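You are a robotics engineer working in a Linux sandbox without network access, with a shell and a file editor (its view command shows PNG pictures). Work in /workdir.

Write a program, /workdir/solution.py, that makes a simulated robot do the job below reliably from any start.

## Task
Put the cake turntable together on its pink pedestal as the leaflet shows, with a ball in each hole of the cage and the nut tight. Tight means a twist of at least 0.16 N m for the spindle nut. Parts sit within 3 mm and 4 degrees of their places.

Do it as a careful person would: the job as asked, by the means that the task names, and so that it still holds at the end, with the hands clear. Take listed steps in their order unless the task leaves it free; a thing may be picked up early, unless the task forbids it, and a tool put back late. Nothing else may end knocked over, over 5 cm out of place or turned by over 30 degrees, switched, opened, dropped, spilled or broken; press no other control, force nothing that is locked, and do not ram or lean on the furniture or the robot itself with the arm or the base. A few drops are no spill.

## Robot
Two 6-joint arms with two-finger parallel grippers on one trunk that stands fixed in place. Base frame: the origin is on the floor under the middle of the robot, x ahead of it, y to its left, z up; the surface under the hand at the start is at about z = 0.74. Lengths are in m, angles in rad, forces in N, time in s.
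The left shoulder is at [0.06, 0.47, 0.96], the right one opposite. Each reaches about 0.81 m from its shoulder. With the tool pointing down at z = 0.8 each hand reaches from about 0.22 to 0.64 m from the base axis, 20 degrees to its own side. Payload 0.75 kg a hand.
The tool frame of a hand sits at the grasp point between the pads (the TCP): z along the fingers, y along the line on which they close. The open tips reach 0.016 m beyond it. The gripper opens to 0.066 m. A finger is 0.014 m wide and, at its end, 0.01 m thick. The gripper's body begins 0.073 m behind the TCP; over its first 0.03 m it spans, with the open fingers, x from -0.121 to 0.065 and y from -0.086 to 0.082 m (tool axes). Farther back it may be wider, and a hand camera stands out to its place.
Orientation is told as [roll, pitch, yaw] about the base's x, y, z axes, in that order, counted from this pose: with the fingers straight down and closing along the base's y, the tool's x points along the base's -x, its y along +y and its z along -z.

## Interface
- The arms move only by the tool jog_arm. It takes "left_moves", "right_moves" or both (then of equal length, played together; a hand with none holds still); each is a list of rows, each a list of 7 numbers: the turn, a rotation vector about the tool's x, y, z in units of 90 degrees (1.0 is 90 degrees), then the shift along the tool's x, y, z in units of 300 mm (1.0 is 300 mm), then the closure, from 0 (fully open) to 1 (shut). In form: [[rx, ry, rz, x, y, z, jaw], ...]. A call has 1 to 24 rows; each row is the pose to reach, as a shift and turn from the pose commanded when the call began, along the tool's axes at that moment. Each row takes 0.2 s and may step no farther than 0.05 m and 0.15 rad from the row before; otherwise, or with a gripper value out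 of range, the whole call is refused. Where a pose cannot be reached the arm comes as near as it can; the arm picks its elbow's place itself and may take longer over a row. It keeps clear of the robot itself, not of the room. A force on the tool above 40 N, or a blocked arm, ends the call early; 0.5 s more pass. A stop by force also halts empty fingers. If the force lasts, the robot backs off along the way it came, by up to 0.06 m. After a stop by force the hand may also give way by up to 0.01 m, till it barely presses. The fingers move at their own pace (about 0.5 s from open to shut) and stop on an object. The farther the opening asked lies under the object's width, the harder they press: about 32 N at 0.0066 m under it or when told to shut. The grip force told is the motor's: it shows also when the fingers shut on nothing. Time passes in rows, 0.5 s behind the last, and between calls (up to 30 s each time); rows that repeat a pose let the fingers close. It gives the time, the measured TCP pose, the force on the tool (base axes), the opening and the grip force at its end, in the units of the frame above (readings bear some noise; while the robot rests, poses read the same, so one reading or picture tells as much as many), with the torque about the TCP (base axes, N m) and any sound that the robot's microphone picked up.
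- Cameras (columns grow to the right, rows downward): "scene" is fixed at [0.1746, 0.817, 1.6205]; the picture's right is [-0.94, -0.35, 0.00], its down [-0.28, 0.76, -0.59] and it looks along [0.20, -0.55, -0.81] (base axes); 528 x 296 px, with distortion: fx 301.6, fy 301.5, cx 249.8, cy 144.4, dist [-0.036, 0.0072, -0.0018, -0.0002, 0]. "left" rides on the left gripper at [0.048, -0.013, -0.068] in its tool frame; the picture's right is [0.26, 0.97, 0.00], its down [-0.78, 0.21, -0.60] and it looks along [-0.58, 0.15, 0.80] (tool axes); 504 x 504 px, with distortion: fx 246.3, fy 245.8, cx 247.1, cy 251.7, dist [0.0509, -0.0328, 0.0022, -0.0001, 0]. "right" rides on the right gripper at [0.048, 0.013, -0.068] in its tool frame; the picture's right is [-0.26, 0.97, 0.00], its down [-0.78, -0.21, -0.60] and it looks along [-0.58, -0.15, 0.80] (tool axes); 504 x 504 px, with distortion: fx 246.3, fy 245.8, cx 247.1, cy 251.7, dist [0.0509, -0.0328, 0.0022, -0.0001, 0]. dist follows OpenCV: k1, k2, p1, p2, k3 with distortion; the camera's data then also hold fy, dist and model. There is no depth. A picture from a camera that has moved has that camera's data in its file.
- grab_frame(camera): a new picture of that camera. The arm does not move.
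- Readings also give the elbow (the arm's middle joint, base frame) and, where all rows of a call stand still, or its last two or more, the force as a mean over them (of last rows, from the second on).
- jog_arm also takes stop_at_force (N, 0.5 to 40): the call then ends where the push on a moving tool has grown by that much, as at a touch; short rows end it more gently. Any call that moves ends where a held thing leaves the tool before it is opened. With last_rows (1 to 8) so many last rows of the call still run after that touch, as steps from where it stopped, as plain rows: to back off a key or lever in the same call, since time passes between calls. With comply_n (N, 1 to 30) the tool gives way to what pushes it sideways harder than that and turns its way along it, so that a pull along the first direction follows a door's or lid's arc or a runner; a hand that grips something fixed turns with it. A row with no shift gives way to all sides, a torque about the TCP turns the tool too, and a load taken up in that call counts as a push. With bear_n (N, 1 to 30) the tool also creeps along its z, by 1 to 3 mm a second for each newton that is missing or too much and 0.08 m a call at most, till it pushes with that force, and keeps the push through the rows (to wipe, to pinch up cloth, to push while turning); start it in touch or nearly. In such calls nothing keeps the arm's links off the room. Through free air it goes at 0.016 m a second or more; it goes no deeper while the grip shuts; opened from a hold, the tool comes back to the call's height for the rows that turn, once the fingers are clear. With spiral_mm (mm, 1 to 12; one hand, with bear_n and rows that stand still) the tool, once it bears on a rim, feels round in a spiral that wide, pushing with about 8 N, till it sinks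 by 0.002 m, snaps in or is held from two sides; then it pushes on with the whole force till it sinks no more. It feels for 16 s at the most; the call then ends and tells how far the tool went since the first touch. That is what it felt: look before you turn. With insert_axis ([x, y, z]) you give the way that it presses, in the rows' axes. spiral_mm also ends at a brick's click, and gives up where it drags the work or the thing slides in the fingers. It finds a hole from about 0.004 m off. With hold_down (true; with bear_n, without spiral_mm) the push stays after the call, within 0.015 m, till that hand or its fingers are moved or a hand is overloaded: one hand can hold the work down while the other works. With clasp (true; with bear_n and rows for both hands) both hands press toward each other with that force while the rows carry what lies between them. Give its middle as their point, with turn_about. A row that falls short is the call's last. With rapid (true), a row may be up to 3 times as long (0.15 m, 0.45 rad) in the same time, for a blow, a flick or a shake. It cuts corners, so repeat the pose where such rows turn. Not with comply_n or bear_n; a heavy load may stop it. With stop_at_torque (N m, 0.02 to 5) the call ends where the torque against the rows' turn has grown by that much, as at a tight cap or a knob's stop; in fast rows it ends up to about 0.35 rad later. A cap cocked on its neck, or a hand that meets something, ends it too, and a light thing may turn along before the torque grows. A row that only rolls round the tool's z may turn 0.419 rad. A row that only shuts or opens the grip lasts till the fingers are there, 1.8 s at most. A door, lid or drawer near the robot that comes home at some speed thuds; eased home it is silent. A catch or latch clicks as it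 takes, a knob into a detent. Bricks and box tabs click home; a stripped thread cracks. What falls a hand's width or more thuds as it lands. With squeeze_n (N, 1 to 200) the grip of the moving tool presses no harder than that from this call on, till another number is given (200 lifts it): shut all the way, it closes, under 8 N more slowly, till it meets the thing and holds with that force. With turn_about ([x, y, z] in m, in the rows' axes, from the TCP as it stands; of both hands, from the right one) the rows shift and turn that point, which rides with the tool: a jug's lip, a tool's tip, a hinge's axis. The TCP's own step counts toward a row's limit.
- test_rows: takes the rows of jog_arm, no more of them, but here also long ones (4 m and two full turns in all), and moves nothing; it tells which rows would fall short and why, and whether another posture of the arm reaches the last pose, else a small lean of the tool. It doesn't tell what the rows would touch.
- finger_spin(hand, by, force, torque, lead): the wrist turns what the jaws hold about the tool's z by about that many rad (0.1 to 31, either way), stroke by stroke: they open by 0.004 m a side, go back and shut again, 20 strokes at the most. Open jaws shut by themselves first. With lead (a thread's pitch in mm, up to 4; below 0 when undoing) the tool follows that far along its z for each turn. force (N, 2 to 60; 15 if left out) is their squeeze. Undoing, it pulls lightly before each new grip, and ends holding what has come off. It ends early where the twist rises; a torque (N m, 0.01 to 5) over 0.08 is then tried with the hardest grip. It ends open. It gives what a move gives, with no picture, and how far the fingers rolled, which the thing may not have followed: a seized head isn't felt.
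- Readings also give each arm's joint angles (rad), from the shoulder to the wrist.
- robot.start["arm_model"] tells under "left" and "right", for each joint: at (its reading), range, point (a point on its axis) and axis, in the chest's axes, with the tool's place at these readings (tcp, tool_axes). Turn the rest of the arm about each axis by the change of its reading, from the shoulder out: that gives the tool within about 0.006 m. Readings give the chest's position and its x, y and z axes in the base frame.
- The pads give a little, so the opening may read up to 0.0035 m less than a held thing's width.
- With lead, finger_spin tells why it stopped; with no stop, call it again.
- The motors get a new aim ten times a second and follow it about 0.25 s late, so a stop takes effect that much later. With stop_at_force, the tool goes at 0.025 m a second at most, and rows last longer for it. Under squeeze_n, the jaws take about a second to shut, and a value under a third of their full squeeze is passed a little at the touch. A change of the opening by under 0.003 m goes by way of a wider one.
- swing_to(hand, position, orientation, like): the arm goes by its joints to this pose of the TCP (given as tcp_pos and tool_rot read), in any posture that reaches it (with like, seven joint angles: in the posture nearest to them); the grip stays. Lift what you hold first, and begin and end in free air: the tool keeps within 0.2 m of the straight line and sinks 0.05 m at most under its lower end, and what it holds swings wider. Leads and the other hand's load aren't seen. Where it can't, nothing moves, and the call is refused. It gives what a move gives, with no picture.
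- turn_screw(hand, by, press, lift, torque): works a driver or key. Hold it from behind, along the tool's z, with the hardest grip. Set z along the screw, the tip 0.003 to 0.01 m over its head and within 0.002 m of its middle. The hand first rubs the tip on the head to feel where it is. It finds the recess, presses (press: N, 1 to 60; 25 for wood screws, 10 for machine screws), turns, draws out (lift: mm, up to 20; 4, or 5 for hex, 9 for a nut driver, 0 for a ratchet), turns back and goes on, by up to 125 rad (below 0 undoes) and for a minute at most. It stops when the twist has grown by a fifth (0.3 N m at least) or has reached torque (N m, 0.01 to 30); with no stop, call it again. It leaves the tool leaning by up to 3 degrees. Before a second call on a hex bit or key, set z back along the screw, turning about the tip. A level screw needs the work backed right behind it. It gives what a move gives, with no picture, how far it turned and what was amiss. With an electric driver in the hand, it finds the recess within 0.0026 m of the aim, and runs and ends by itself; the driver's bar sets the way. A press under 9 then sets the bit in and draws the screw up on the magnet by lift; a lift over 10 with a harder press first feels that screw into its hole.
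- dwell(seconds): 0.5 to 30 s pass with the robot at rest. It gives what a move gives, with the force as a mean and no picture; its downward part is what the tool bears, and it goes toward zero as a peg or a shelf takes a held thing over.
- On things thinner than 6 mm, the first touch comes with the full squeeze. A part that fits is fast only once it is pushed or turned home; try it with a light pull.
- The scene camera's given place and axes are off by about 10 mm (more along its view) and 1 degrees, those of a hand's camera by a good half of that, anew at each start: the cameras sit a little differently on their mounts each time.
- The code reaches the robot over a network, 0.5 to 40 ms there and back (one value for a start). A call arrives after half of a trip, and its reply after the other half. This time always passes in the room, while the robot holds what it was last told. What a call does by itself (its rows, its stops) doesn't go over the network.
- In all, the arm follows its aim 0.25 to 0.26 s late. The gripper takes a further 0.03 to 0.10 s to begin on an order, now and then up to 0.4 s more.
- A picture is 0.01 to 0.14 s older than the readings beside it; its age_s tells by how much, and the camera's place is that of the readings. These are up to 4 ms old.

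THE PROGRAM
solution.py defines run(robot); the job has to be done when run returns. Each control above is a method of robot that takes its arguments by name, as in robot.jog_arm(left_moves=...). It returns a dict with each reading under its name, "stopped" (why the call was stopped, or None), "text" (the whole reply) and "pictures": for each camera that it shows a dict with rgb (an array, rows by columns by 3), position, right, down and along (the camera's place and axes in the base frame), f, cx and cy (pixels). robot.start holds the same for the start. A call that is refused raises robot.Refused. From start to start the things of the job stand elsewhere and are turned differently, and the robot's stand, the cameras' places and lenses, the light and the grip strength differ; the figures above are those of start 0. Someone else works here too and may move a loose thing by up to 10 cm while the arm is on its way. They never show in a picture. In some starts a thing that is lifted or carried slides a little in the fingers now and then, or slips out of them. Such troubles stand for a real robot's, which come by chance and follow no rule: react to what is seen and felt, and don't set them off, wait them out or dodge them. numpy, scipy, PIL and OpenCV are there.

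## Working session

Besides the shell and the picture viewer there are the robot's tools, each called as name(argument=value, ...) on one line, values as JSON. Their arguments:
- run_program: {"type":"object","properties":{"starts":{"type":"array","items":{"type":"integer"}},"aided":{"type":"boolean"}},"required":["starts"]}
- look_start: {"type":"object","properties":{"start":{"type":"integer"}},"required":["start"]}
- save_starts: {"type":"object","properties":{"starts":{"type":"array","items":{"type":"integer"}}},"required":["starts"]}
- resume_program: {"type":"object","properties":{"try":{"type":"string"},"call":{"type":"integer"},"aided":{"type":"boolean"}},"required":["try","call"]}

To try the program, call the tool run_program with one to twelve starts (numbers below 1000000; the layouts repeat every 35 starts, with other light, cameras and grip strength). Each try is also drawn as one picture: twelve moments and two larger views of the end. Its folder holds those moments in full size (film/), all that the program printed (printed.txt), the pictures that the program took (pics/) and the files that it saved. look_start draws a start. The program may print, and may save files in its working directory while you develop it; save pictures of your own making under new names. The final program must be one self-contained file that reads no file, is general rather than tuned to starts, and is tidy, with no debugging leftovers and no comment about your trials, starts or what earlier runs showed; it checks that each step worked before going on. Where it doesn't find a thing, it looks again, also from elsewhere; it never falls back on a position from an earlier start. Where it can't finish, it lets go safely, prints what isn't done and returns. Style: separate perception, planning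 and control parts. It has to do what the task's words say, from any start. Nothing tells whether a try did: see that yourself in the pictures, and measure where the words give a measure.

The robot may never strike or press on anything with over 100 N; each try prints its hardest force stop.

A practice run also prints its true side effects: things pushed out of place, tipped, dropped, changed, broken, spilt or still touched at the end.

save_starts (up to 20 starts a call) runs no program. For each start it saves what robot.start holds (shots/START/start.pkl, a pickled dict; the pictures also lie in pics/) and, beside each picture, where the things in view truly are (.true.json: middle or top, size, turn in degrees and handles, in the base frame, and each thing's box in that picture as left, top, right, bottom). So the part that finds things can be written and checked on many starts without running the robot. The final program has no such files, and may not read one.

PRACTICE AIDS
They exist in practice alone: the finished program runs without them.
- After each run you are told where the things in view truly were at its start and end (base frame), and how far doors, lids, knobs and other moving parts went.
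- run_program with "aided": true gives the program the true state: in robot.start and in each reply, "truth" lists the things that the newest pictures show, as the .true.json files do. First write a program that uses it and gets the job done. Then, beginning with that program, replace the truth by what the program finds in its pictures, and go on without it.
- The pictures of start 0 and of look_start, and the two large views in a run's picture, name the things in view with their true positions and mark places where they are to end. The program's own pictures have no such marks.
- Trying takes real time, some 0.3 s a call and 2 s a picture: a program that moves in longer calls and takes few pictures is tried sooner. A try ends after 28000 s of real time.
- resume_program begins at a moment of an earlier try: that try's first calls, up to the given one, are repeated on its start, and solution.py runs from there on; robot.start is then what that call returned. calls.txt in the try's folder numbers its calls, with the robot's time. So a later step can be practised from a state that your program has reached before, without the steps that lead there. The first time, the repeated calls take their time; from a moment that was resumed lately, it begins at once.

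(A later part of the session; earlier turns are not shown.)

```bash
cd /workdir; sed -n 400,790p src/b_perception.py
```

```text
        if cue:
            contrast = sample(picture.layer(cue), inner) - sample(picture.layer(cue), outer)
            total += (np.clip(contrast / 0.7, -1, 1) * clear).sum(1)
            seen, whole = seen + clear.sum(1), whole + shows.sum(1)
    return total / np.maximum(seen, 1), seen / np.maximum(whole, 1)


def ball_rings(picture, spots, rings, count):
    """Pixels on rings about each ball; the inner ones follow the core, in which it mirrors the room."""
    inward, radius = inv(picture.place), BALL.sphere
    sight = apply(inward, spots + radius * UP)
    level, middle = unit(np.cross(sight, [0, 1, 0])), picture.camera.project(sight)
    axes = [(picture.camera.project(sight + radius * way) - picture.camera.project(sight - radius * way)) / 2
            for way in (level, np.cross(unit(sight), level))]
    rise = picture.camera.project(apply(inward, spots + 1.2 * radius * UP)) - middle
    rings = np.array(rings)[:, None, None]
    around = np.einsum("rai,inj->nraj", rings * compass(count)[:, :2], np.array(axes))
    return middle[:, None, None] + around + rise[:, None, None] * (rings < 0.8)


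def ball_likeness(shape, picture, spots, rotation):
    """A steel ball shows as a grey core with a glint, closed all round and not part of any bright line."""
    pixels = ball_rings(picture, spots, (0.15, 0.35, 0.55, 0.75, 0.95, 1.2, 1.5), 16)
    colours = sample(picture.layer("colour"), pixels) + 8
    logs, light = np.log(colours), np.log(colours.mean(-1))
    blue, core = logs[..., 2] - logs[..., 0], np.sort(light[:, :3].reshape(len(spots), -1))
    peak = core[:, -3:].mean(1)

    def line_through(rings):
        return rings.max(1).reshape(-1, 2, 8).min(1).max(1)

    glint = np.minimum(peak - np.maximum(core[:, :24].mean(1), np.sort(light[:, 3])[:, -5]), 0.6)
    closed = np.log(np.sort(norm(np.diff(logs[:, 1:6], axis=1), axis=-1).sum(1))[:, :3].mean(1) + 0.05)
    lone = np.clip(peak - line_through(light[:, 4:6]), -0.2, 0.5)
    grey = np.clip(blue[:, :3].mean((1, 2)) - line_through(blue[:, 5:]), -0.2, 0.4)
    tinted = np.minimum(abs(logs[:, :3] @ [-0.5, 1, -0.5]).mean((1, 2)), 0.2)
    shade = np.clip(np.median(light[:, 5:], (1, 2)) - np.median(light[:, 3:5], (1, 2)), -0.3, 0.2)
    score = 0.4 * glint + 0.37 * closed + 1.15 * lone + 0.65 * grey - 5.5 * tinted + shade + 0.04
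    shine = core[:, -1] - core[:, 33] - 0.05  # a tray's empty ring seat is as round as a ball, but dull inside
    if np.median(norm(spots - picture.place[:3, 3], axis=1)) < 0.18:
        rim = np.log(sample(picture.layer("colour"), ball_rings(picture, spots, (0.9, 1.05, 1.2), 32)) + 8)
        steps = norm(np.diff(rim, axis=1), axis=-1)
        score = 0.4 * score + 0.8 * np.clip(10 * steps[:, 0] - 15 * steps[:, 1], -0.3, 1).mean(1)
        mottle = np.median(abs(light[:, :3] - np.roll(light[:, :3], 2, 2)), (1, 2))
        shine = np.minimum(shine - 0.1, 2.5 * (mottle - 0.07))
    return np.maximum(score, 0) * np.clip(shine / 0.15, 0, 1), picture.clear(pixels).mean((1, 2)) ** 3


def roughness(picture, spot):
    """How mottled a pocket looks: a ball mirrors the room, the bare race is plain. None if it is hidden."""
    pixels = ball_rings(picture, spot[None] - 0.002 * UP, (0.15, 0.3, 0.45, 0.6), 16).reshape(-1, 2)
    colours = sample(picture.layer("colour"), pixels)
    steel = colours[:, 1] < 1.15 * np.maximum(colours[:, 0], colours[:, 2])
    if not picture.clear(pixels).all() or steel.sum() < 25:
        return None
    light, plane = np.log(colours[steel].mean(1) + 8), np.c_[pixels - pixels.mean(0), np.ones(len(pixels))][steel]
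    return np.median(abs(light - plane @ np.linalg.lstsq(plane, light, rcond=None)[0]))


def votes(shape, picture, middles, rotation, things):
    """For each place of a part's middle: how like it the picture looks there, and how much that counts."""
    place, (scores, counts) = picture.place, np.zeros((2, len(middles)))
    ranges = norm(middles - place[:3, 3], axis=1)
    pixels = picture.camera.project(apply(inv(place), middles))
    keep = np.flatnonzero((abs(pixels - picture.camera.centre) < 290).all(1) & (ranges < 0.52))
    if shape.hint:
        keep = keep[picture.clear(pixels[keep])]
    for thing in things:
        keep = keep[~thing.hides(middles[keep], place[:3, 3])]
    counts[keep] = 1 / np.maximum(ranges[keep], 0.2) ** 2
    if shape.hint:
        keep = keep[sample(picture.layer(shape.hint), pixels[keep]) > 0.5]
    likeness = ball_likeness if shape.sphere else outline_likeness
    for some in (keep[first:first + 3000] for first in range(0, len(keep), 3000)):
        scores[some], showing = likeness(shape, picture, middles[some] - shape.height / 2 * rotation[:, 2], rotation)
        counts[some] *= showing * (showing > 0.4)
    return scores * (counts > 0), counts


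def search(shape, pictures, level, things=(), around=None, least=0.25, rotation=np.eye(3)):
    """Places where the pictures together show such a part, as (score, pose), best first.

    The level is the height of the part's lowest point; around is a middle and how far from it to look."""
    low, high = WORK_AREA if around is None else (around[0][:2] - around[1], around[0][:2] + around[1])
    step = 0.008 if shape.radius > 0.03 else 0.002 if (high - low).max() > 0.05 else 0.001
    level += shape.height / 2 * rotation[2, 2] + shape.radius * norm(rotation[:2, 2])
    grid = np.stack(np.meshgrid(*map(np.arange, low, high, [step] * 2), level), -1)[:, :, 0]
    free = grid[..., 0] > STAND[0]
    for thing in things:
        free &= thing.distance(grid) > 0.6 * min(shape.radius, shape.height / 2)
    scores, (total, weights) = np.zeros(free.shape), np.zeros((2, free.sum()))
    for picture in pictures:
        scores[free], counts = votes(shape, picture, grid[free], rotation, things)
        if shape.hint and len(pictures) > 1:  # the pictures may disagree by some millimetres
            scores = cv2.dilate(scores, cv2.getStructuringElement(cv2.MORPH_ELLIPSE, (5, 5))) * free
        total, weights = total + scores[free] * counts, weights + counts
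    spots, scores, found = grid[free] - shape.height / 2 * rotation[:, 2], total / (weights + 2), []
    while len(found) < 12 and len(spots) and scores.max() > least:
        apart = norm(spots - spots[scores.argmax()], axis=1)
        crest = np.maximum(scores - 0.8 * scores.max(), 0) * (apart < shape.radius + 0.001)
        found.append((scores.max(), pose(crest @ spots / crest.sum(), rotation)))
        scores[apart < 1.7 * shape.radius + 0.003] = -1
    return found


def calibrate_mount(camera, pictures):
    """Finds where the camera sits on the hand from the outline of the open fingers."""
    still = copy.copy(pictures[0])
    still.raw = np.sort([picture.raw for picture in pictures], 0)[len(pictures) * 3 // 4]
    shape, camera.mount = fingers_shape(still.width), camera.told
    offsets = itertools.product(0.008 * np.arange(-2, 3), 0.006 * np.arange(-2, 3), (0, 0.012, -0.012))
    fits = [fit(shape, still.tool @ pose(offset), [still], [0.008] * 6, (30, 20, 12, 7, 4, 3, 2, 2))
            for offset in offsets]
    best = max(fits, key=lambda found: found.count)
    camera.mount = camera.by_fingers = inv(best.place) @ still.tool @ camera.told


def sight(shape, picture, level):
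    """A large part in one picture, fitted so loosely that the arm's errors do not matter; or None."""
    best = None
    for _, guess in search(shape, [picture], level)[:2]:
        found = fit(shape, guess, [picture], [0.02, 0.02, 0.015, 0.07, 0.07, 1e-4], WIDE)
        fair = found.place[2, 2] > 0.98 and abs(found.place[2, 3] - level) < 0.04
        if fair and found.share > 0.72 and found.count > 55 and (best is None or found.count > best.count):
            best = found
    return best


def calibrate_arms(cameras, sightings, levels, slack=0.0006):
    """Finds the joints' errors that make all sightings of the large parts agree.

    A sighting is a picture, a shape, its pose in the camera's frame, and the weight of that pose.
    Returns where the parts stand.
    """
    size = 18 * len(cameras)
    shapes = list(dict.fromkeys(shape for _, shape, _, _ in sightings))
    spots = [np.median([(picture.place @ seen)[:3, 3] for picture, other, seen, _ in sightings if other is shape], 0)
             for shape in shapes]
    start = np.r_[np.zeros(size), np.ravel([[*spot[:2], levels[shape][0]] for shape, spot in zip(shapes, spots)])]
    doubt = np.r_[np.tile(np.repeat([0.01, 0.045, 0.003, 0.005, slack, 0.002], 3), len(cameras)),
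                  np.ravel([[0.1, 0.1, levels[shape][1]] for shape in shapes])]
    noise = np.diag(np.square([0.0003, 0.0003, 0.0004, 0.003, 0.003]))
    whiten = [inv(np.linalg.cholesky(inv(weight[:5, :5] + np.eye(5)) + noise)) for *_, weight in sightings]
    backs = [inv(seen) for _, _, seen, _ in sightings]

    def misses(values):
        arms = dict(zip(cameras, values[:size].reshape(-1, 18)))
        places, views, rows = values[size:].reshape(-1, 3), {}, []
        for (picture, shape, _, _), back, scale in zip(sightings, backs, whiten):
            if picture not in views:
                camera, own = picture.camera, arms[picture.camera]
                tool = camera.chain.true_pose(picture.joints, own[:12])
                views[picture] = inv(tool @ twist(own[12:]) @ camera.by_fingers)
            error = back @ views[picture]
            rows.append(scale @ np.r_[apply(error, places[shapes.index(shape)]), -error[1, 2], error[0, 2]])
        return np.array(rows)

    values, trust = start, np.ones(len(sightings))
    for limit in (40, 12, 5, 3):
        values = least_squares(lambda x: np.r_[(misses(x) * trust[:, None]).ravel(), (x - start) / doubt], values,
                               x_scale=doubt, method="lm", max_nfev=3 * len(values)).x
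        bad = norm(misses(values), axis=1)
        trust = 1 / (1 + (bad / limit) ** 2)
    for camera, own in zip(cameras, values[:size].reshape(-1, 18)):
        camera.chain.errors, camera.mount = own[:12], twist(own[12:]) @ camera.by_fingers
    return dict(zip(shapes, values[size:].reshape(-1, 3)))


def floor_at(spot, things):
    """The height of the table or tray under a spot."""
    trays = [thing for thing in things if thing.shape is TRAY]
    on_tray = any((abs(apply(inv(tray.place), spot)[:2]) < TRAY_HALF).all() for tray in trays)
    return TABLE + TRAY_FLOOR * on_tray


def slipped_poses(shape, held):
    """Poses that a part may have taken between the fingers: it can slide out, and the platter can droop and swing."""
    slides = (0, 0.005, 0.01, 0.015)
    if shape in (BALL, NUT):  # these are too short to slide far
        return []
    if shape is not PLATTER:
        return [shifted(held, slide) for slide in itertools.product((0, -0.005, 0.005), [0], slides)]
    pinch, changes = pose(RIM), np.arange(-0.05, 0.5, 0.05) - np.arcsin(held[2, 2])
    turns = [pinch @ pose(rotation=rot_y(change) @ rot_z(swing)) @ inv(pinch) @ pose(rotation=rot_z(-swing))
             for change in changes for swing in (-0.07, 0, 0.07)]
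    return [shifted(held, slide * UP) @ turn for slide in slides for turn in turns]


def fit_held(shape, held, picture):
    """A part's pose between the fingers, or None if the picture does not show it there."""
    def rated(guess):
        if shape is PLATTER:  # its socket tells the right fit from the near ones
            found = fit(PLATTER_SIDE, picture.tool @ guess, [picture], [0.005] * 3 + [0.06, 0.06, 1e-4], WIDE)
            return 0.75 * found.share + 0.25 * fit(SOCKET, found.place, [picture], [1e-5] * 6, (2,)).share, found.place
        tilt = 1e-4 if shape is BALL else 0.06
        found = fit(shape, picture.tool @ guess, [picture], [0.002, 0.002, 0.002, tilt, tilt, 1e-4], WIDE)
        return found.share, found.place

    score, place = rated(held)
    if score < 0.78:
        score, place = max([(score + 0.08, place), *map(rated, slipped_poses(shape, held))], key=lambda pair: pair[0])
    return inv(picture.tool) @ place if score > 0.53 else None


def fit_fallen(shape, pictures, things, around):
    """The pose of a wide part that may have come to rest aslant or on top of something; or None."""
    stances = [(TABLE + rise, np.eye(3)) for rise in (0.002, 0.015, 0.03, 0.06, 0.085)]
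    stances += [(TABLE - SKIRT * (shape is PLATTER) + rise, twist(np.r_[0, 0, 0, tilt * way])[:3, :3])
                for rise, tilt in ((0, 0.3), (0, 0.6), (RACE, 0.3)) for way in compass(8)]
    options = [option for level, rotation in stances
               for option in search(shape, pictures, level, things, around, 0.3, rotation)[:1]]
    fits = [fit(shape, place, pictures, [0.02] * 3 + [0.15, 0.15, 1e-4], (20, *WIDE), things)
            for _, place in sorted(options, key=lambda option: -option[0])[:8]]
    best = max(fits, key=lambda found: found.count * found.share, default=None)
    return best.place if best and best.share > 0.4 and best.count > 30 else None


def fit_offered(place, picture):
    """The pose of the nut in the other hand; the two arms may disagree on it by a centimetre."""
    fits = [fit(NUT, place @ pose([x, y, 0]), [picture], [0.004] * 3 + [0.02, 0.02, 1e-4])
            for x, y in itertools.product(0.004 * np.arange(-2, 3), repeat=2)]
    return max(fits, key=lambda found: found.count).place


class Room:
    """The things on the table, as the pictures have shown them."""

    LANDMARKS = {PEDESTAL: (TABLE, 0.0003), CAGE: (TABLE + TRAY_FLOOR, 0.002), DISC: (TABLE + TRAY_FLOOR, 0.002),
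                 PLATTER: (TABLE + 0.017, 0.02)}  # the height of each one's foot, and how sure that is
    LIKENESS = {BALL: 0.46, BUSH: 0.56, NUT: 0.56}  # the least score that makes a spot worth a visit

    def __init__(self):
        self.things, self.sightings, self.false_spots = [], [], []
        self.filled = [False] * len(POCKETS)

    def loose(self, shape):
        return [thing for thing in self.things if thing.shape is shape and not thing.fitted]

    def built_in(self, shape):
        return next((thing for thing in self.things if thing.shape is shape and thing.fitted), None)

    def besides(self, *things):
        return [thing for thing in self.things if thing not in things]

    def on_axis(self, height):
        return self.built_in(PEDESTAL).spot + height * UP

    def pocket(self, index):
        return apply(self.built_in(CAGE).place, POCKETS[index])

    def note_landmarks(self, pictures):
        for picture, (shape, (level, _)) in itertools.product(pictures, self.LANDMARKS.items()):
            found = sight(shape, picture, level)
            if found:
                self.sightings.append((picture, shape, inv(picture.place) @ found.place, found.weight))

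    def sighted(self, shape):
        """Roughly where a landmark has been seen, or None."""
        spots = [(picture.place @ seen)[:3, 3] for picture, other, seen, _ in self.sightings if other is shape]
        return np.median(spots, 0) if spots else None

    def furnish(self, cameras, pictures):
        """Calibrates the arms on the landmarks, then finds all the rest in the pictures."""
        spots = calibrate_arms(cameras, self.sightings, self.LANDMARKS)
        self.things = [Thing(shape, pose(spot), shape is PEDESTAL) for shape, spot in spots.items()]
        for shape, count, around in ((LEAFLET, 1, (np.array([0.7, 0.2]), np.array([0.2, 0.4]))), (TRAY, 2, None)):
            for _, guess in search(shape, pictures, TABLE, around=around, least=0.45)[:count]:
                found = fit(shape, guess, pictures, [0.01, 0.01, 1e-4, 1e-4, 1e-4, 0.05], blockers=self.things)
                self.things.append(Thing(shape, found.place))
        for shape in (PLATTER, DISC, CAGE, BUSH, NUT):
            if not self.loose(shape):
                self.find(shape, pictures)
        for tray, platter in itertools.product(self.loose(TRAY), self.loose(PLATTER)):
            if norm(tray.spot - platter.spot) < 0.2:
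                self.things.append(Thing(POST, tray.place @ pose(POST_SPOT)))
        self.find(BALL, pictures, most=len(POCKETS))

    def find(self, shape, pictures, around=None, most=1, fallen=False):
        """Searches the pictures for loose parts of a kind; one that has fallen may lean, or lie on its side."""
        others = [thing for thing in self.things if not (shape is PLATTER and thing.shape is POST)]
        place = fit_fallen(shape, pictures, others, around) if fallen and shape.radius > 0.03 else None
        if place is not None:
            self.things.append(Thing(shape, place))
            return
        stances = [(TABLE + 0.002, np.eye(3))] + [(TABLE + 0.03, np.eye(3))] * (shape is PLATTER)
        if fallen and shape in (BUSH, NUT):
            stances += [(TABLE + 0.002, rot_z(turn) @ rot_y(np.pi / 2)) for turn in np.arange(12) * np.pi / 12]
        least = self.LIKENESS.get(shape, 0.4)

        def doubts(place):
            return (place[2, 2] < 0.5) + sum(norm(place[:3, 3] - spot) < 0.01 for spot in self.false_spots)

        options = [(score - 0.09 * doubts(place), place) for level, rotation in stances
                   for score, place in search(shape, pictures, level, others, around, least, rotation)]
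        for score, place in sorted(options, key=lambda option: -option[0])[:most]:
            if shape.radius > 0.03:
                found = fit(shape, place, pictures, [0.006, 0.006, 0.004, 0.02, 0.02, 1e-4], blockers=others)
                place, score = found.place, score * (found.share > 0.2)
            else:
                place[2, 3] += floor_at(place[:3, 3], self.things) - TABLE - 0.002
            if score > least:
                self.things.append(Thing(shape, place))

    def refit(self, thing, picture, height_doubt=0.001, ball_range=0.012):
        """Measures a part anew from close by; False if it is not there.

        No fit of its outline confirms a ball, so it must look very like one and lie within the range."""
        shape, place, reaches = thing.shape, thing.place, WIDE
        doubt = [0.003, 0.003, height_doubt, 10 * height_doubt, 10 * height_doubt, 1e-4]
        if thing.lying:
            doubt = [height_doubt, 0.004, 0.004, 0.15, 1e-3, 1e-4]
        elif shape.radius < 0.03:
            reaches = (5, 3, 2, 2)
            if not thing.fitted:
                least, within = (self.LIKENESS[BALL], ball_range) if shape is BALL else (0.38, 0.012)
                spots = search(shape, [picture], thing.spot[2], around=(thing.spot, within), least=least)
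                if not spots:
                    return False
                place = spots[0][1]
        if shape is not BALL:
            found = fit(shape, place, [picture], doubt, reaches, self.besides(thing))
            if found.share < 0.45 or found.count < 10:
                return False
            place = found.place
        thing.place = place
        return True

    def stack_shape(self, from_side=False):
        """The turntable as far as it is built: its base and the topmost wide part show best.

        Seen from the side, with the platter in the hand, little shows but the hub and the nut."""
        stack = [(thing.shape, thing.spot[2] - self.on_axis(0)[2]) for thing in self.things
                 if thing.fitted and thing.shape is not BALL]
        shape = Shape("turntable", [(radius, bottom + lift, top + lift)
                                    for part, lift in stack for radius, bottom, top in part.bodies])
        part, lift = max((item for item in stack if item[0].radius > 0.03), key=lambda item: item[1])
        if from_side:
            shape.add(HUB, DISC_SEAT).add(NUT, NUT_SEAT)
        return shape.add(part) if part is PEDESTAL else shape.add(BASE).add(part, lift)

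    def move_stack(self, spot):
        shift = spot - self.on_axis(0)
        for thing in self.things:
            if thing.fitted:
                thing.place = shifted(thing.place, shift)

    def refit_stack(self, picture, blockers=()):
        """Measures the turntable anew if enough of it shows; False if it is plainly not where it was."""
        others = [thing for thing in self.things if not thing.fitted or thing.shape is BALL] + list(blockers)
        shape = self.stack_shape(any(blocker.shape is PLATTER for blocker in blockers))
        found = fit(shape, pose(self.on_axis(0)), [picture], [0.003, 0.003, 0.0015, 0.01, 0.01, 1e-4], WIDE, others)
        if found.count >= 20 and found.share > 0.45:
            self.move_stack(apply(found.place, HUB_TOP * UP) - HUB_TOP * UP)
        return found.share > 0.25 or found.visible < 30

    def find_stack(self, pictures):
        shape = self.stack_shape()
        for _, guess in search(shape, pictures, TABLE, around=(self.on_axis(0), 0.15), least=0.3)[:1]:
            self.move_stack(fit(shape, guess, pictures, [0.006, 0.006, 0.001, 0.005, 0.005, 1e-4]).place[:3, 3])

    def inspect_cage(self, picture, blockers=(), margin=0.05):
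        """Finds how the cage is turned and which of its pockets hold a ball; False if it does not show.

        What is known of a pocket stands unless the picture goes against it by the margin."""
        cage, eye = self.built_in(CAGE), picture.place[:3, 3]
        balls = [thing for thing in self.things if thing.shape is BALL and thing.fitted]
        blockers = [self.built_in(BUSH), self.built_in(PEDESTAL), *blockers]
        fits = [fit(CAGE_HOLES, pose(cage.spot, cage.place[:3, :3] @ rot_z(turn)), [picture],
                    [0.003, 0.003, 0.001, 0.01, 0.01, 0.08], blockers=blockers) for turn in np.arange(-3, 4) * 0.15]
        found = max(fits, key=lambda option: option.count)
        if found.share < 0.45 or found.count < 30:
            return False
        self.move_stack(found.place[:3, 3] - RACE * UP)
        cage.place = pose(cage.spot, rot_z(np.arctan2(found.place[1, 0], found.place[0, 0])))
        for index in range(len(POCKETS)):
            rough = roughness(picture, self.pocket(index))
            core = self.pocket(index) + 0.008 * UP + 0.005 * compass(6)
            if rough is not None and not any(blocker.hides(core, eye).any() for blocker in blockers):
                self.filled[index] = bool(rough > 0.13 + (-margin if self.filled[index] else margin))
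        self.things = self.besides(*balls) + [Thing(BALL, pose(self.pocket(index)), True)
                                              for index in np.flatnonzero(self.filled)]
        return True
```

```bash
cd /workdir; cat dev/x_drop.py dev/mk.sh dev/fallen.py; cat /tmp/l2.py; grep -n '!!' runs/052_start903/dev.txt | cut -c1-250
```

```text
# staged drops (practice only): the first time a wide part is carried to the stack it is let go short of it
_go0=Hands.go; _DROP={}; _RANGE={'cage':(.03,.15),'disc':(.03,.15),'platter':(.05,.2)}
def _go(s,arm,tool):
    ld=s.load
    if ld and ld.arm is arm and ld.thing.shape.name in _RANGE and ld.thing.shape not in _DROP and norm((tool@ld.held)[:2,3]-s.room.on_axis(0)[:2])<.03:
        _DROP[ld.thing.shape]=1; rng=np.random.default_rng(int(s.room.on_axis(0)[0]*1e6)+len(_DROP)); d=rng.uniform(*_RANGE[ld.thing.shape.name])
        back=unit((ld.blocker().spot-s.room.on_axis(0))*[1,1,0]); _go0(s,arm,shifted(tool,back*d))
        arm.set_opening(OPEN)
        if ld.thing.shape is PLATTER: arm.move(shifted(arm.tool@pose([0,0,-.04]),.01*UP),pace=.02)
        else: s.rise(arm,.02)
        spot=ld.blocker().spot; arm.set_opening(0)
        tr=[t for t in arm.robot.grab_frame(camera='scene').get('truth',[]) if ld.thing.shape.name in str(t.get('name')) and 'tray' not in str(t.get('name'))]
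        _say('DROP',ld.thing.shape.name,d,[{k:v for k,v in t.items() if k in('middle','size')} for t in tr])
        raise Trouble('DROP %s %.2f'%(ld.thing.shape.name,d))
    return _go0(s,arm,tool)
Hands.go=_go
#!/bin/bash
# dev/mk.sh [LAST] [RUN CK] [extra file]
cd /workdir; R=None; [ -n "$2" ] && [ "$2" != "-" ] && R="('$2',$3)"
(cat src/*.py dev/rec.py; echo "RESUME=$R; LAST=${1:-99}"; cat dev/harness.py; [ -n "$4" ] && cat $4) > solution.py
cd /tmp && python3 -c "import sys; sys.path.insert(0,'/workdir'); import solution"; date +%T
# fallen.py RUN CK SHAPE : refit the first look-round after a staged drop, and plan the grasp
exec(open('/workdir/dev/lean.py').read().split("if __name__")[0])
import re
def log(run):
    return pickle.loads(b''.join(open(f,'rb').read() for f in sorted(glob.glob(f'/workdir/runs/{run}/log.pkl*'))))
def after(run,job,n0,count=3):
    out=[]; n=-1
    for c in log(run):
        if c[0]=='note': continue
        n+=1
        if n>n0 and c[0]=='grab_frame' and c[1]['camera']!='scene':
            h=c[1]['camera']; s=dict(c[2]['pictures'][h]); s['rgb']=cv2.imdecode(s['rgb'],1); out.append(Picture(getattr(job.hands,h).camera,s,w[h]))
            if len(out)==count: break
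        elif c[0]!='grab_frame': w={h:c[2][h+'_width'] for h in('left','right')}
    return out
if __name__=='__main__':
  for run in sys.argv[3:]:
    shape=SH[sys.argv[2]]; job=load(f'/workdir/runs/{run}/ck{sys.argv[1]}.pkl'); room=job.room; room.things=room.besides(*room.loose(shape))
    n0=int(re.search(r'(\d+) !! Trouble: DROP '+shape.name,open(f'/workdir/runs/{run}/dev.txt').read()).group(1)); pics=after(run,job,n0); t0=time.time()
    look=pics[len(pics)//2].tool; room.find(shape,pics,(look[:3,3]+.17*look[:3,2],.16),fallen=True); t=room.loose(shape)
    if not t: print(run,'none'); continue
    t=t[0]; f=fit(shape,t.place,pics,[1e-4]*6,(2,),room.besides(t)); t1=time.time()
    pl=[best_transfer(a.chain,t,room.on_axis(RACE if shape is CAGE else DISC_SEAT),room.things) for a in job.hands.arms] if shape is not PLATTER else []
    print(run[-3:],apply(t.place,shape.height/2*UP).round(3),'tilt %.2f share %.2f n %d t %.0f'%(np.arccos(t.place[2,2]),f.share,f.count,t1-t0),[(round(c,1),None if p is None else round(np.arccos(-p[2,2]),2)) for c,p in pl])
exec(open('/workdir/dev/lean.py').read().split("if __name__")[0])
job=load('/tmp/j301b.pkl'); room=job.room; start=pickle.load(open('/workdir/shots/301/start.pkl','rb')); arm=job.hands.left
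pics=[Picture(arm.camera,shot('048_start301',f'{n}_left',start),0.044) for n in (677,679,681)]
room.find(PLATTER,pics,(np.array([.52,.27,0]),.16),fallen=True); p=room.loose(PLATTER)[0]; print(p.place.round(3))
t0=time.time(); ch,a,b=best_shove([x.chain for x in job.hands.arms],p,room.on_axis(HUB_TOP),room.besides(p)); print(time.time()-t0,ch.sign,a.round(3),b[:3,3].round(3))
73:91 !! Trouble: DROP cage 0.13.
483:380 !! Trouble: DROP disc 0.05.
766:526 !! Trouble: the disc does not go on the spindle.
767:527 !! Trouble: the right arm stopped short (stopped in row 4 (right hand): the force on the tool passed its limit at 40 N (the readings are from after the stop); the commanded pose is now the measured one).
1221:935 !! Trouble: DROP platter 0.18.
1222:936 !! Trouble: the left arm stopped short (stopped in row 12 (left hand): the force on the tool passed its limit at 52 N (the readings are from after the stop); the commanded pose is now the measured one).
1229:947 !! Trouble: the platter is not where it was.
1243:973 !! Trouble: no platter can be found.
1263:1002 !! Trouble: the platter had to be pushed clear.
1275:1016 !! Trouble: the platter had to be pushed clear.
1287:1030 !! Trouble: the platter had to be pushed clear.
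1299:1044 !! Trouble: the platter had to be pushed clear.
```

```bash
cd /workdir; export OMP_NUM_THREADS=1 OPENBLAS_NUM_THREADS=1; sed -n 1215,1320p runs/052_start903/dev.txt | cut -c1-260; python3 /tmp/l2.py; cat dev/lean.py; cat dev/harness.py
```

```text
930   l move [434.3, 429.8, 912.7] lean 1.75 miss [-2.8, -0.6, -0.3] w 13.9 
931   l move [406.1, 306.9, 912.7] lean 1.75 miss [1.0, -1.6, -2.9] w 13.9 
932   l jaw 0.066 w 65.8 0.9 
933   l move [407.5, 345.0, 912.9] lean 1.75 miss [0.4, -3.6, -1.3] w 65.9 
934   l jaw 0 w 8.2 22.3 
935 DROP platter 0.181 [{'size': [0.22, 0.22, 0.039]}]
935 !! Trouble: DROP platter 0.18.
936 !! Trouble: the left arm stopped short (stopped in row 12 (left hand): the force on the tool passed its limit at 52 N (the readings are from after the stop); the commanded pose is now the measured one).
939   l move [433.5, 431.2, 854.9] lean 1.68 miss [1.1, -1.2, -3.9] w 0.0 
941   l move [436.3, 427.9, 808.2] lean 1.17 miss [-1.3, 1.0, -2.0] w 0.0 
942   l jaw 0.066 w 66.0 0.0 
943   l move [399.5, 471.5, 832.4] lean 1.17 miss [0.3, -0.8, -0.7] w 66.0 
946   l move [486.3, 374.8, 976.4] lean 0.00 miss [0.9, 1.3, -0.8] w 66.0 
947   fit platter [485.4, 378.0, 769.6] moved [-0.8, 3.3, 2.2] tilt [8.8, 1.7] 0.139 10
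947 !! Trouble: the platter is not where it was.
948   l move [481.7, 404.8, 947.3] lean 0.18 miss [0.1, 1.0, 2.2] w 66.0 
950   l move [486.3, 374.8, 950.0] lean 0.00 miss [-1.2, 0.8, -0.7] w 66.0 
952   l move [469.3, 349.5, 947.3] lean 0.18 miss [0.6, 0.6, 0.8] w 66.0 
955   l move [380.0, 600.0, 980.0] lean 0.10 miss [-1.7, -2.4, -0.3] w 66.0 
957   l move [550.0, 520.0, 980.0] lean 0.00 miss [-0.6, 1.0, 0.9] w 66.0 
959   l move [380.0, 350.0, 980.0] lean 0.15 miss [0.4, 2.4, -0.4] w 66.0 
961   l move [530.0, 250.0, 980.0] lean 0.10 miss [-0.2, 2.9, 1.0] w 66.0 
963   l move [380.0, 100.0, 980.0] lean 0.10 miss [-1.0, 2.8, 1.4] w 66.0 
965   r move [380.0, -280.0, 980.0] lean 0.15 miss [-1.2, -0.0, -2.3] w 58.0 
967   r move [550.0, -280.0, 980.0] lean 0.00 miss [-0.0, 0.8, -1.4] w 58.0 
969   l move [320.0, 500.0, 970.0] lean 0.00 miss [1.6, -0.7, -0.8] w 66.0 
970   r move [500.0, -100.0, 980.0] lean 0.20 miss [-0.3, -0.0, -0.6] w 58.0 
972   r move [360.0, -60.0, 980.0] lean 0.10 miss [-2.1, -0.8, -0.9] w 58.0 
973 !! Trouble: no platter can be found.
974   l move [380.0, 600.0, 980.0] lean 0.10 miss [-0.3, -0.7, -0.6] w 66.0 
976   l move [550.0, 520.0, 980.0] lean 0.00 miss [-0.6, 0.2, 0.0] w 66.0 
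978   l move [380.0, 350.0, 980.0] lean 0.15 miss [1.5, 0.2, 0.4] w 66.0 
980   r move [320.0, -500.0, 970.0] lean 0.00 miss [1.3, -1.0, -2.3] w 58.0 
981   l move [530.0, 250.0, 980.0] lean 0.10 miss [-3.6, 0.3, 0.3] w 66.0 
983   l move [380.0, 100.0, 980.0] lean 0.10 miss [-2.1, 1.3, -0.2] w 66.0 
985   r move [380.0, -280.0, 980.0] lean 0.15 miss [-0.8, -1.6, -1.5] w 58.0 
987   r move [550.0, -280.0, 980.0] lean 0.00 miss [-2.0, 0.4, 2.0] w 58.0 
989   l move [320.0, 500.0, 970.0] lean 0.00 miss [1.2, 0.8, -0.3] w 66.0 
990   r move [500.0, -100.0, 980.0] lean 0.20 miss [1.7, 2.3, 0.3] w 58.0 
992   r move [360.0, -60.0, 980.0] lean 0.10 miss [0.0, 0.3, -1.6] w 58.0 
994   r move [320.0, -500.0, 970.0] lean 0.00 miss [0.0, -0.1, -1.9] w 58.0 
995   l move [503.4, 117.5, 930.6] lean 0.00 miss [-0.4, -0.3, 0.2] w 66.0 
996   fit platter [504.3, 117.5, 721.2] moved [0.9, -0.1, -0.4] tilt [50.5, 23.5] 1.0 74
997   l move [490.3, -17.8, 803.4] lean 0.32 miss [-1.0, -1.5, 2.1] w 2.1 
998   l move [490.3, -17.8, 783.4] lean 0.32 miss [-1.0, -1.1, -0.5] w 2.1 
999   l move [490.3, -17.8, 773.4] lean 0.32 miss [-1.8, 0.8, -2.7] w 2.1 
1001   l move [496.5, 54.0, 773.4] lean 0.32 miss [1.7, -0.9, -0.9] w 2.1 
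1002   l move [496.5, 54.0, 823.4] lean 0.32 miss [0.2, 1.8, -3.3] w 2.1 
1002 !! Trouble: the platter had to be pushed clear.
1003   l move [496.5, 54.0, 863.4] lean 0.32 miss [-1.2, 2.5, -3.6] w 44.0 
1004   l move [516.1, 219.2, 947.3] lean 0.18 miss [-1.1, -0.1, -1.7] w 44.0 
1006   l move [510.5, 189.3, 950.0] lean 0.00 miss [-2.3, 0.7, 1.5] w 44.0 
1008   l move [486.1, 171.1, 947.3] lean 0.18 miss [0.3, 1.8, -3.2] w 44.0 
1010   l move [509.5, 131.2, 924.0] lean 0.00 miss [-0.4, 0.1, -2.7] w 44.0 
1011   fit platter [509.7, 130.8, 715.2] moved [0.2, -0.4, 0.3] tilt [3.7, 4.8] 1.0 67
1012   l move [505.7, -5.6, 803.4] lean 0.32 miss [-1.7, -3.0, 1.8] w 2.5 
1013   l move [505.7, -5.6, 783.4] lean 0.32 miss [-2.9, -0.4, -3.1] w 2.5 
1014   l move [505.7, -5.6, 773.4] lean 0.32 miss [-1.0, -2.0, 1.0] w 2.5 
1015   l move [506.0, 53.5, 773.4] lean 0.32 miss [1.7, 1.5, -2.5] w 2.5 
1016   l move [506.0, 53.5, 823.4] lean 0.32 miss [0.9, 3.0, -2.1] w 2.5 
1016 !! Trouble: the platter had to be pushed clear.
1017   l move [506.0, 53.5, 863.4] lean 0.32 miss [0.1, 2.8, -3.6] w 43.5 
1018   l move [515.7, 219.8, 947.3] lean 0.18 miss [-1.5, -0.6, -1.2] w 43.5 
1020   l move [510.0, 189.9, 950.0] lean 0.00 miss [-0.4, 1.3, 1.1] w 43.5 
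1022   l move [485.7, 171.6, 947.3] lean 0.18 miss [0.5, -0.3, -2.2] w 43.5 
1024   l move [508.1, 134.4, 923.8] lean 0.00 miss [0.2, -1.1, -2.5] w 43.5 
1025   fit platter [508.3, 134.4, 715.4] moved [0.2, 0.0, 0.5] tilt [6.2, 7.5] 1.0 66
1026   l move [499.0, -1.7, 803.4] lean 0.32 miss [-2.3, -2.4, 2.9] w 1.5 
1027   l move [499.0, -1.7, 783.4] lean 0.32 miss [-3.5, -0.4, -1.7] w 1.5 
1028   l move [499.0, -1.7, 773.4] lean 0.32 miss [0.3, -2.4, 2.1] w 1.5 
1029   l move [501.4, 53.6, 773.4] lean 0.32 miss [-0.3, -0.4, -1.8] w 1.5 
1030   l move [501.4, 53.6, 823.4] lean 0.32 miss [-1.4, 3.0, -3.4] w 1.5 
1030 !! Trouble: the platter had to be pushed clear.
1031   l move [501.4, 53.6, 863.4] lean 0.32 miss [0.1, 1.6, -3.8] w 43.4 
1032   l move [516.4, 219.7, 947.3] lean 0.18 miss [-1.4, 0.2, -0.5] w 43.4 
1034   l move [510.7, 189.8, 950.0] lean 0.00 miss [-1.0, 1.3, 2.0] w 43.4 
1036   l move [486.4, 171.5, 947.3] lean 0.18 miss [-1.4, 0.7, -1.7] w 43.4 
1038   l move [507.2, 157.8, 923.8] lean 0.00 miss [-0.0, -1.3, 4.6] w 43.4 
1039   fit platter [507.4, 157.9, 715.0] moved [0.2, 0.0, 0.2] tilt [7.7, 5.5] 1.0 67
1040   l move [478.9, 22.4, 804.0] lean 0.16 miss [-1.8, 0.3, 0.2] w 1.1 
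1041   l move [478.9, 22.4, 784.0] lean 0.16 miss [-2.1, 0.9, -2.7] w 1.1 
1042   l move [478.9, 22.4, 774.0] lean 0.16 miss [0.8, -1.0, 1.8] w 1.1 
1043   l move [485.1, 54.0, 774.0] lean 0.16 miss [-0.2, -0.9, -2.7] w 1.1 
1044   l move [485.1, 54.0, 824.0] lean 0.16 miss [-1.3, 1.2, -5.6] w 1.1 
1044 !! Trouble: the platter had to be pushed clear.
1044 cpu 39.357
1045   l move [485.1, 54.0, 864.0] lean 0.16 miss [0.6, 0.4, -4.1] w 43.6 
1046   l move [320.0, 500.0, 970.0] lean 0.00 miss [-1.7, -1.5, 1.5] w 43.6 
[[ 0.973  0.047 -0.225  0.499]
 [ 0.028  0.948  0.316  0.305]
 [ 0.228 -0.314  0.922  0.76 ]
 [ 0.     0.     0.     1.   ]]
2.6151013374328613 -1.0 [[-0.264  0.961  0.087  0.631]
 [ 0.912  0.278 -0.302  0.333]
 [-0.315  0.    -0.949  0.773]
 [ 0.     0.     0.     1.   ]] [0.498 0.318 0.773]
# offline state of a real-final run (no log): calibrate from its survey pictures
import sys,glob,os,json,pickle,time
exec(''.join(open(f).read() for f in sorted(glob.glob('/workdir/src/*.py'))))
SH={v.name:v for v in list(globals().values()) if isinstance(v,Shape)}
class FR:
    def __init__(s,start): s.start=start
def shot(run,name,start):
    j=json.load(open(f'/workdir/runs/{run}/pics/{name}.json')); d=dict(start['pictures'][name.split('_')[1]]); d.update(j)
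    d['rgb']=cv2.imread(f'/workdir/runs/{run}/pics/{name}.png')[...,::-1].copy(); return d
def dump(job,f):
    class P(pickle.Pickler):
        def persistent_id(s,o):
            if isinstance(o,Shape) and SH.get(o.name) is o: return 'S'+o.name
            if isinstance(o,FR): return 'robot'
            if isinstance(o,type) and globals().get(o.__name__) is o and o.__module__==Job.__module__: return 'C'+o.__name__
    job.room.sightings=[]
    for a in job.hands.arms: a.reply={k:v for k,v in a.reply.items() if k!='pictures'}
    P(open(f,'wb')).dump(job)
def load(f):
    class U(pickle.Unpickler):
        def persistent_load(s,i): return None if i=='robot' else SH[i[1:]] if i[0]=='S' else globals()[i[1:]]
    return U(open(f,'rb')).load()
def names(run): return [os.path.basename(f)[:-4] for f in sorted(glob.glob(f'/workdir/runs/{run}/pics/*.png'))][3:]
def survey(run,s):
    start=pickle.load(open(f'/workdir/shots/{s}/start.pkl','rb')); job=Job(FR(start)); ns=names(run); pics=[]
    k=next(i for i,n in enumerate(ns) if 'right' in n); m=next(i for i,n in enumerate(ns) if i>k and 'left' in n)
    for arm,some,c in ((job.hands.left,ns[:k],5),(job.hands.right,ns[k:m],4)):
        p=[Picture(arm.camera,shot(run,n,start),arm.width) for n in some]
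        arm.camera.balance([q.raw for q in p[:c]]); calibrate_mount(arm.camera,p[:c]); job.room.note_landmarks(p); pics+=p
    job.room.furnish([a.camera for a in job.hands.arms],pics); return job,start
if __name__=='__main__':
    job,start=survey('048_start301',301)
    for t in job.room.things: print(t.shape.name,t.spot.round(4))
    dump(job,'/tmp/j301.pkl')
import io as _io, sys as _sys
_SH={v.name:v for v in list(globals().values()) if isinstance(v,Shape)}
class _P(_pk.Pickler):
    def persistent_id(s,o):
        if isinstance(o,Shape) and _SH.get(o.name) is o: return 'S'+o.name
        if isinstance(o,Recorder): return 'robot'
        if isinstance(o,type) and globals().get(o.__name__) is o and o.__module__==Job.__module__: return 'C'+o.__name__
def _dump(job,f):
    job.room.sightings=[]
    for a in job.hands.arms: a.reply={k:v for k,v in a.reply.items() if k!='pictures'}
    _P(open(f,'wb')).dump(job)
def _load(f,robot):
    class U(_pk.Unpickler):
        def persistent_load(s,i): return robot if i=='robot' else _SH[i[1:]] if i[0]=='S' else globals()[i[1:]]
    return U(open(f,'rb')).load()
_LOG=open('dev.txt','w') if 'runs' in __import__('os').getcwd() or 1 else None
_R=[None]
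def _say(*a):
    r=_R[0]; n=r.base+sum(c[0]!='note' for c in r.calls)-1 if r else 0
    print(n,*[np.round(x*1e3,1).tolist() if isinstance(x,np.ndarray) else round(x,3) if isinstance(x,float) else x for x in a],file=_LOG,flush=True)
_fit0=fit
def fit(shape,guess,pictures,doubt,*a,**k):
    f=_fit0(shape,guess,pictures,doubt,*a,**k)
    if _R[0] and _R[0].on and len(pictures)==1:
        _say('  fit',shape.name,f.place[:3,3],'moved',f.place[:3,3]-guess[:3,3],'tilt',f.place[:2,2],float(f.share),f.count) if shape.name not in('holes',"platter's side",'socket') or len(k)+len(a)==1 and doubt[0]==.003 else 0
        p=pictures[0]; _R[0].note('fit',name=shape.name,count=f.count,shape=(shape.bodies,shape.edges,shape.walls) if shape.name=='turntable' else None,rel=inv(p.place)@f.place,guess=inv(p.place)@guess,share=f.share,mount=p.camera.mount,gains=p.camera.gains,errors=p.camera.chain.errors,told=p.camera.told)
    return f
_move0=Arm.move
def _move(s,*t,**k):
    r=_move0(s,*t,**k)
    if _R[0].on: _say(' ',s.hand[0],'move',t[-1][:3,3],'lean %.2f'%np.arccos(min(1,-t[-1][2,2])),'miss',s.tool[:3,3]-t[-1][:3,3],'w %.1f'%(s.width*1e3),r or '')
    return r
Arm.move=_move
_open0=Arm.set_opening
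def _open(s,w,*a,**k):
    r=_open0(s,w,*a,**k); _say(' ',s.hand[0],'jaw',w,'w %.1f'%(s.width*1e3),s.reply[s.hand+'_grasp_force'],r or ''); return r
Arm.set_opening=_open
_held0=fit_held
def fit_held(shape,held,picture):
    h=_held0(shape,held,picture); _say('  held',shape.name,*((h[:3,3],h[:3,2],'at',(picture.tool@h)[:3,3],(picture.tool@h)[:2,2]) if h is not None else ['NONE'])); return h
_rough0=roughness
def roughness(p,s):
    r=_rough0(p,s); print(' r %s'%(r if r is None else round(r,2)),end='',file=_LOG); return r
_roll0=Arm.roll
def _roll(s,*a,**k):
    r=_roll0(s,*a,**k); _say('  roll %.3f -> %.3f wind %.2f'%(a[0],s.joints[5],s.wind_up),s.reply[s.hand+'_ft_torque'][2],s.tool[:3,3],'w %.1f'%(s.width*1e3),s.reply['stopped'] or ''); return r
_nudge0=Arm.nudge
def _nudge(s,by):
    _nudge0(s,by); _say('  nudge',by,s.tool[:3,3])
Arm.nudge=_nudge
Arm.roll=_roll
_print=print
def print(*a,**k):
    if 'file' not in k and a and str(a[0]).startswith('Trouble'): _say('!!',*a); _sys.exc_info()[0] in (Trouble,None) or _say(_tb.format_exc()); a=('[%d]'%(_R[0].base+sum(c[0]!='note' for c in _R[0].calls)-1),a[0][9:70]); k={'end':' '}
    _print(*a,**k)
def run(robot):
    robot=_R[0]=Recorder(robot); robot.base=0; robot.on=False; first=0
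    try:
        if RESUME:
            job=_load(f'/workdir/runs/{RESUME[0]}/ck{RESUME[1]}.pkl',robot); first=RESUME[1]+(RESUME[0]<'027'); [a.chain.__dict__.setdefault("snags",[]) for a in job.hands.arms]; robot.base=job.ncall
        else: job=Job(robot)
        for k,(name,step) in list(enumerate(job.steps()))[first:LAST]:
            job.ncall=robot.base+sum(c[0]!='note' for c in robot.calls)-1; robot.on=k>0
            _dump(job,f'ck{k}.pkl'); _say('STEP',k,name); t0=_tm.process_time(); ok=job.persist(step); _say('cpu',_tm.process_time()-t0)
            if k==0:
                for t in job.room.things: _say(t.shape.name,t.spot)
            if not ok: print('FAILED',k,name); break
        else:
            job.ncall=robot.base+sum(c[0]!='note' for c in robot.calls)-1; _dump(job,f'ck{k+1}.pkl'); _say('STEP',k+1); print('ok',k)
        if LAST>20: job.persist(job.withdraw)
    except Exception: print(_tb.format_exc()[-600:])
    robot.save()
```

```bash
cd /workdir; ls runs/052_start903 runs/052_start903/film; ls runs/052_start903/pics | tail -40; cat dev/film.py dev/vf.py
```

```text
runs/052_start903:
calls.txt
ck0.pkl
ck1.pkl
ck10.pkl
ck11.pkl
ck12.pkl
ck13.pkl
ck14.pkl
ck2.pkl
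ck3.pkl
ck4.pkl
ck5.pkl
ck6.pkl
ck7.pkl
ck8.pkl
ck9.pkl
dev.txt
film
film.png
log.pkl
log.pkl1
pics
printed.txt
solution.py

runs/052_start903/film:
00_0s.png
01_60s.png
02_129s.png
03_206s.png
04_318s.png
05_447s.png
06_689s.png
07_859s.png
08_1060s.png
09_1304s.png
10_1469s.png
11_1740s.png
670_left.json
670_left.png
672_left.json
672_left.png
684_left.json
684_left.png
686_left.json
686_left.png
691_left.json
691_left.png
724_left.json
724_left.png
727_left.json
727_left.png
729_left.json
729_left.png
733_left.json
733_left.png
766_left.json
766_left.png
806_left.json
806_left.png
839_left.json
839_left.png
877_left.json
877_left.png
916_left.json
916_left.png
956_left.json
956_left.png
971_left.json
971_left.png
973_left.json
973_left.png
979_left.json
979_left.png
986_left.json
986_left.png
992_scene.json
992_scene.png
import sys,glob,os,cv2,numpy as np,json
run=sys.argv[1]; lo,hi=int(sys.argv[2]),int(sys.argv[3]); SZ=int(os.environ.get('SZ',250)); NC=int(os.environ.get('NC',6))
times={int(l.split()[0]):l.split()[1] for l in open(f'runs/{run}/calls.txt')}
fs=[f for f in sorted(glob.glob(f'runs/{run}/pics/*.png')) if lo<=int(os.path.basename(f).split('_')[0])<=hi][::int(os.environ.get('EV',1))]
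ims=[]
for f in fs:
    im=cv2.resize(cv2.imread(f),(SZ,SZ),interpolation=cv2.INTER_AREA); n=os.path.basename(f)[:-4]
    cv2.putText(im,n+' '+times.get(int(n.split('_')[0])-1,''),(2,12),0,.42,(0,255,255),1); ims.append(im)
ims+=[0*ims[0]]*(-len(ims)%NC)
cv2.imwrite('view/a.png',np.vstack([np.hstack(ims[i:i+NC]) for i in range(0,len(ims),NC)])); print(len(fs))
# vf.py RUN:CALL[:W[:gamma]] ... -> view/a.png : pictures with the fits that followed
from off2 import *
SH={v.name:v for v in list(globals().values()) if isinstance(v,Shape)}
_C={}
def pics(run):
    if run in _C: return _C[run]
    L=load(run); st=unpack(L[0][2]); out={}; n=-1; last=st; cur=None
    base=0
    try: base=int(open(f'/workdir/runs/{run}/dev.txt').readline().split()[0])
    except Exception: pass
    for name,kw,r in L:
        if name=='note':
            if cur is not None and kw=='fit': cur['fits'].append(r)
            continue
        n+=1
        if name=='grab_frame': cur=out[n+base]=dict(hand=kw['camera'],shot=r,last=last,fits=[])
        elif 'time' in r: last=r
    _C[run]=out; return out
def getpic(run,call):
    O=pics(run); e=O[call]; h=e['hand']; s=-1 if h=='left' else 1
    shot=unpack(e['shot'])['pictures'][h]
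    cam=Camera(shot,Kinematics([.06,-.47*s,.96],s),np.delete(e['last'][h+'_joint angles'],2))
    f=e['fits'][0] if e['fits'] else next((x['fits'][0] for x in O.values() if x['fits'] and x['hand']==h),None)
    if f: cam.mount=cam.by_fingers=f['mount']; cam.gains=f['gains']; cam.chain.errors=f['errors']; cam.told=f['told']
    p=Picture(cam,shot,e['last'][h+'_width']); p.fits=[(SH[f['name']],p.place@f['rel'],f) for f in e['fits'] if f['name'] in SH]; p.truth=e['shot'].get('truth'); return p
if __name__=='__main__':
    ims=[]; size=int(__import__('os').environ.get('SZ',450))
    for a in sys.argv[1:]:
        a=a.split(':'); p=getpic(a[0],int(a[1])); w=float(a[2]) if len(a)>2 else 504; g=float(a[3]) if len(a)>3 else .8
        c=(252,252) if w>=500 or not p.fits else px(p,p.fits[0][1][:3,3]+p.fits[0][0].height/2*UP)
        if len(a)>5: c=(float(a[4]),float(a[5]))
        items=[] if g<0 else [(s,pl,(0,255,0)) for s,pl,_ in p.fits]
        im=zoom(p,items,c,w,size,abs(g)); cv2.putText(im,a[0][-8:]+':'+a[1],(4,14),0,.45,(0,255,255)); ims.append(im)
    n=min(len(ims),int(__import__('os').environ.get('NC',3)))
    while len(ims)%n: ims.append(0*ims[0])
    cv2.imwrite('/workdir/view/a.png',np.vstack([np.hstack(ims[i:i+n]) for i in range(0,len(ims),n)]))
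```

```bash
cd /workdir; export OMP_NUM_THREADS=1 OPENBLAS_NUM_THREADS=1; SZ=330 NC=4 PYTHONPATH=dev:$PYTHONPATH python3 dev/vf.py 052_start903:947 052_start903:951 052_start903:996 052_start903:1007 052_start903:1011 052_start903:1021 052_start903:1025 052_start903:1039
```

```text
(no output)
```

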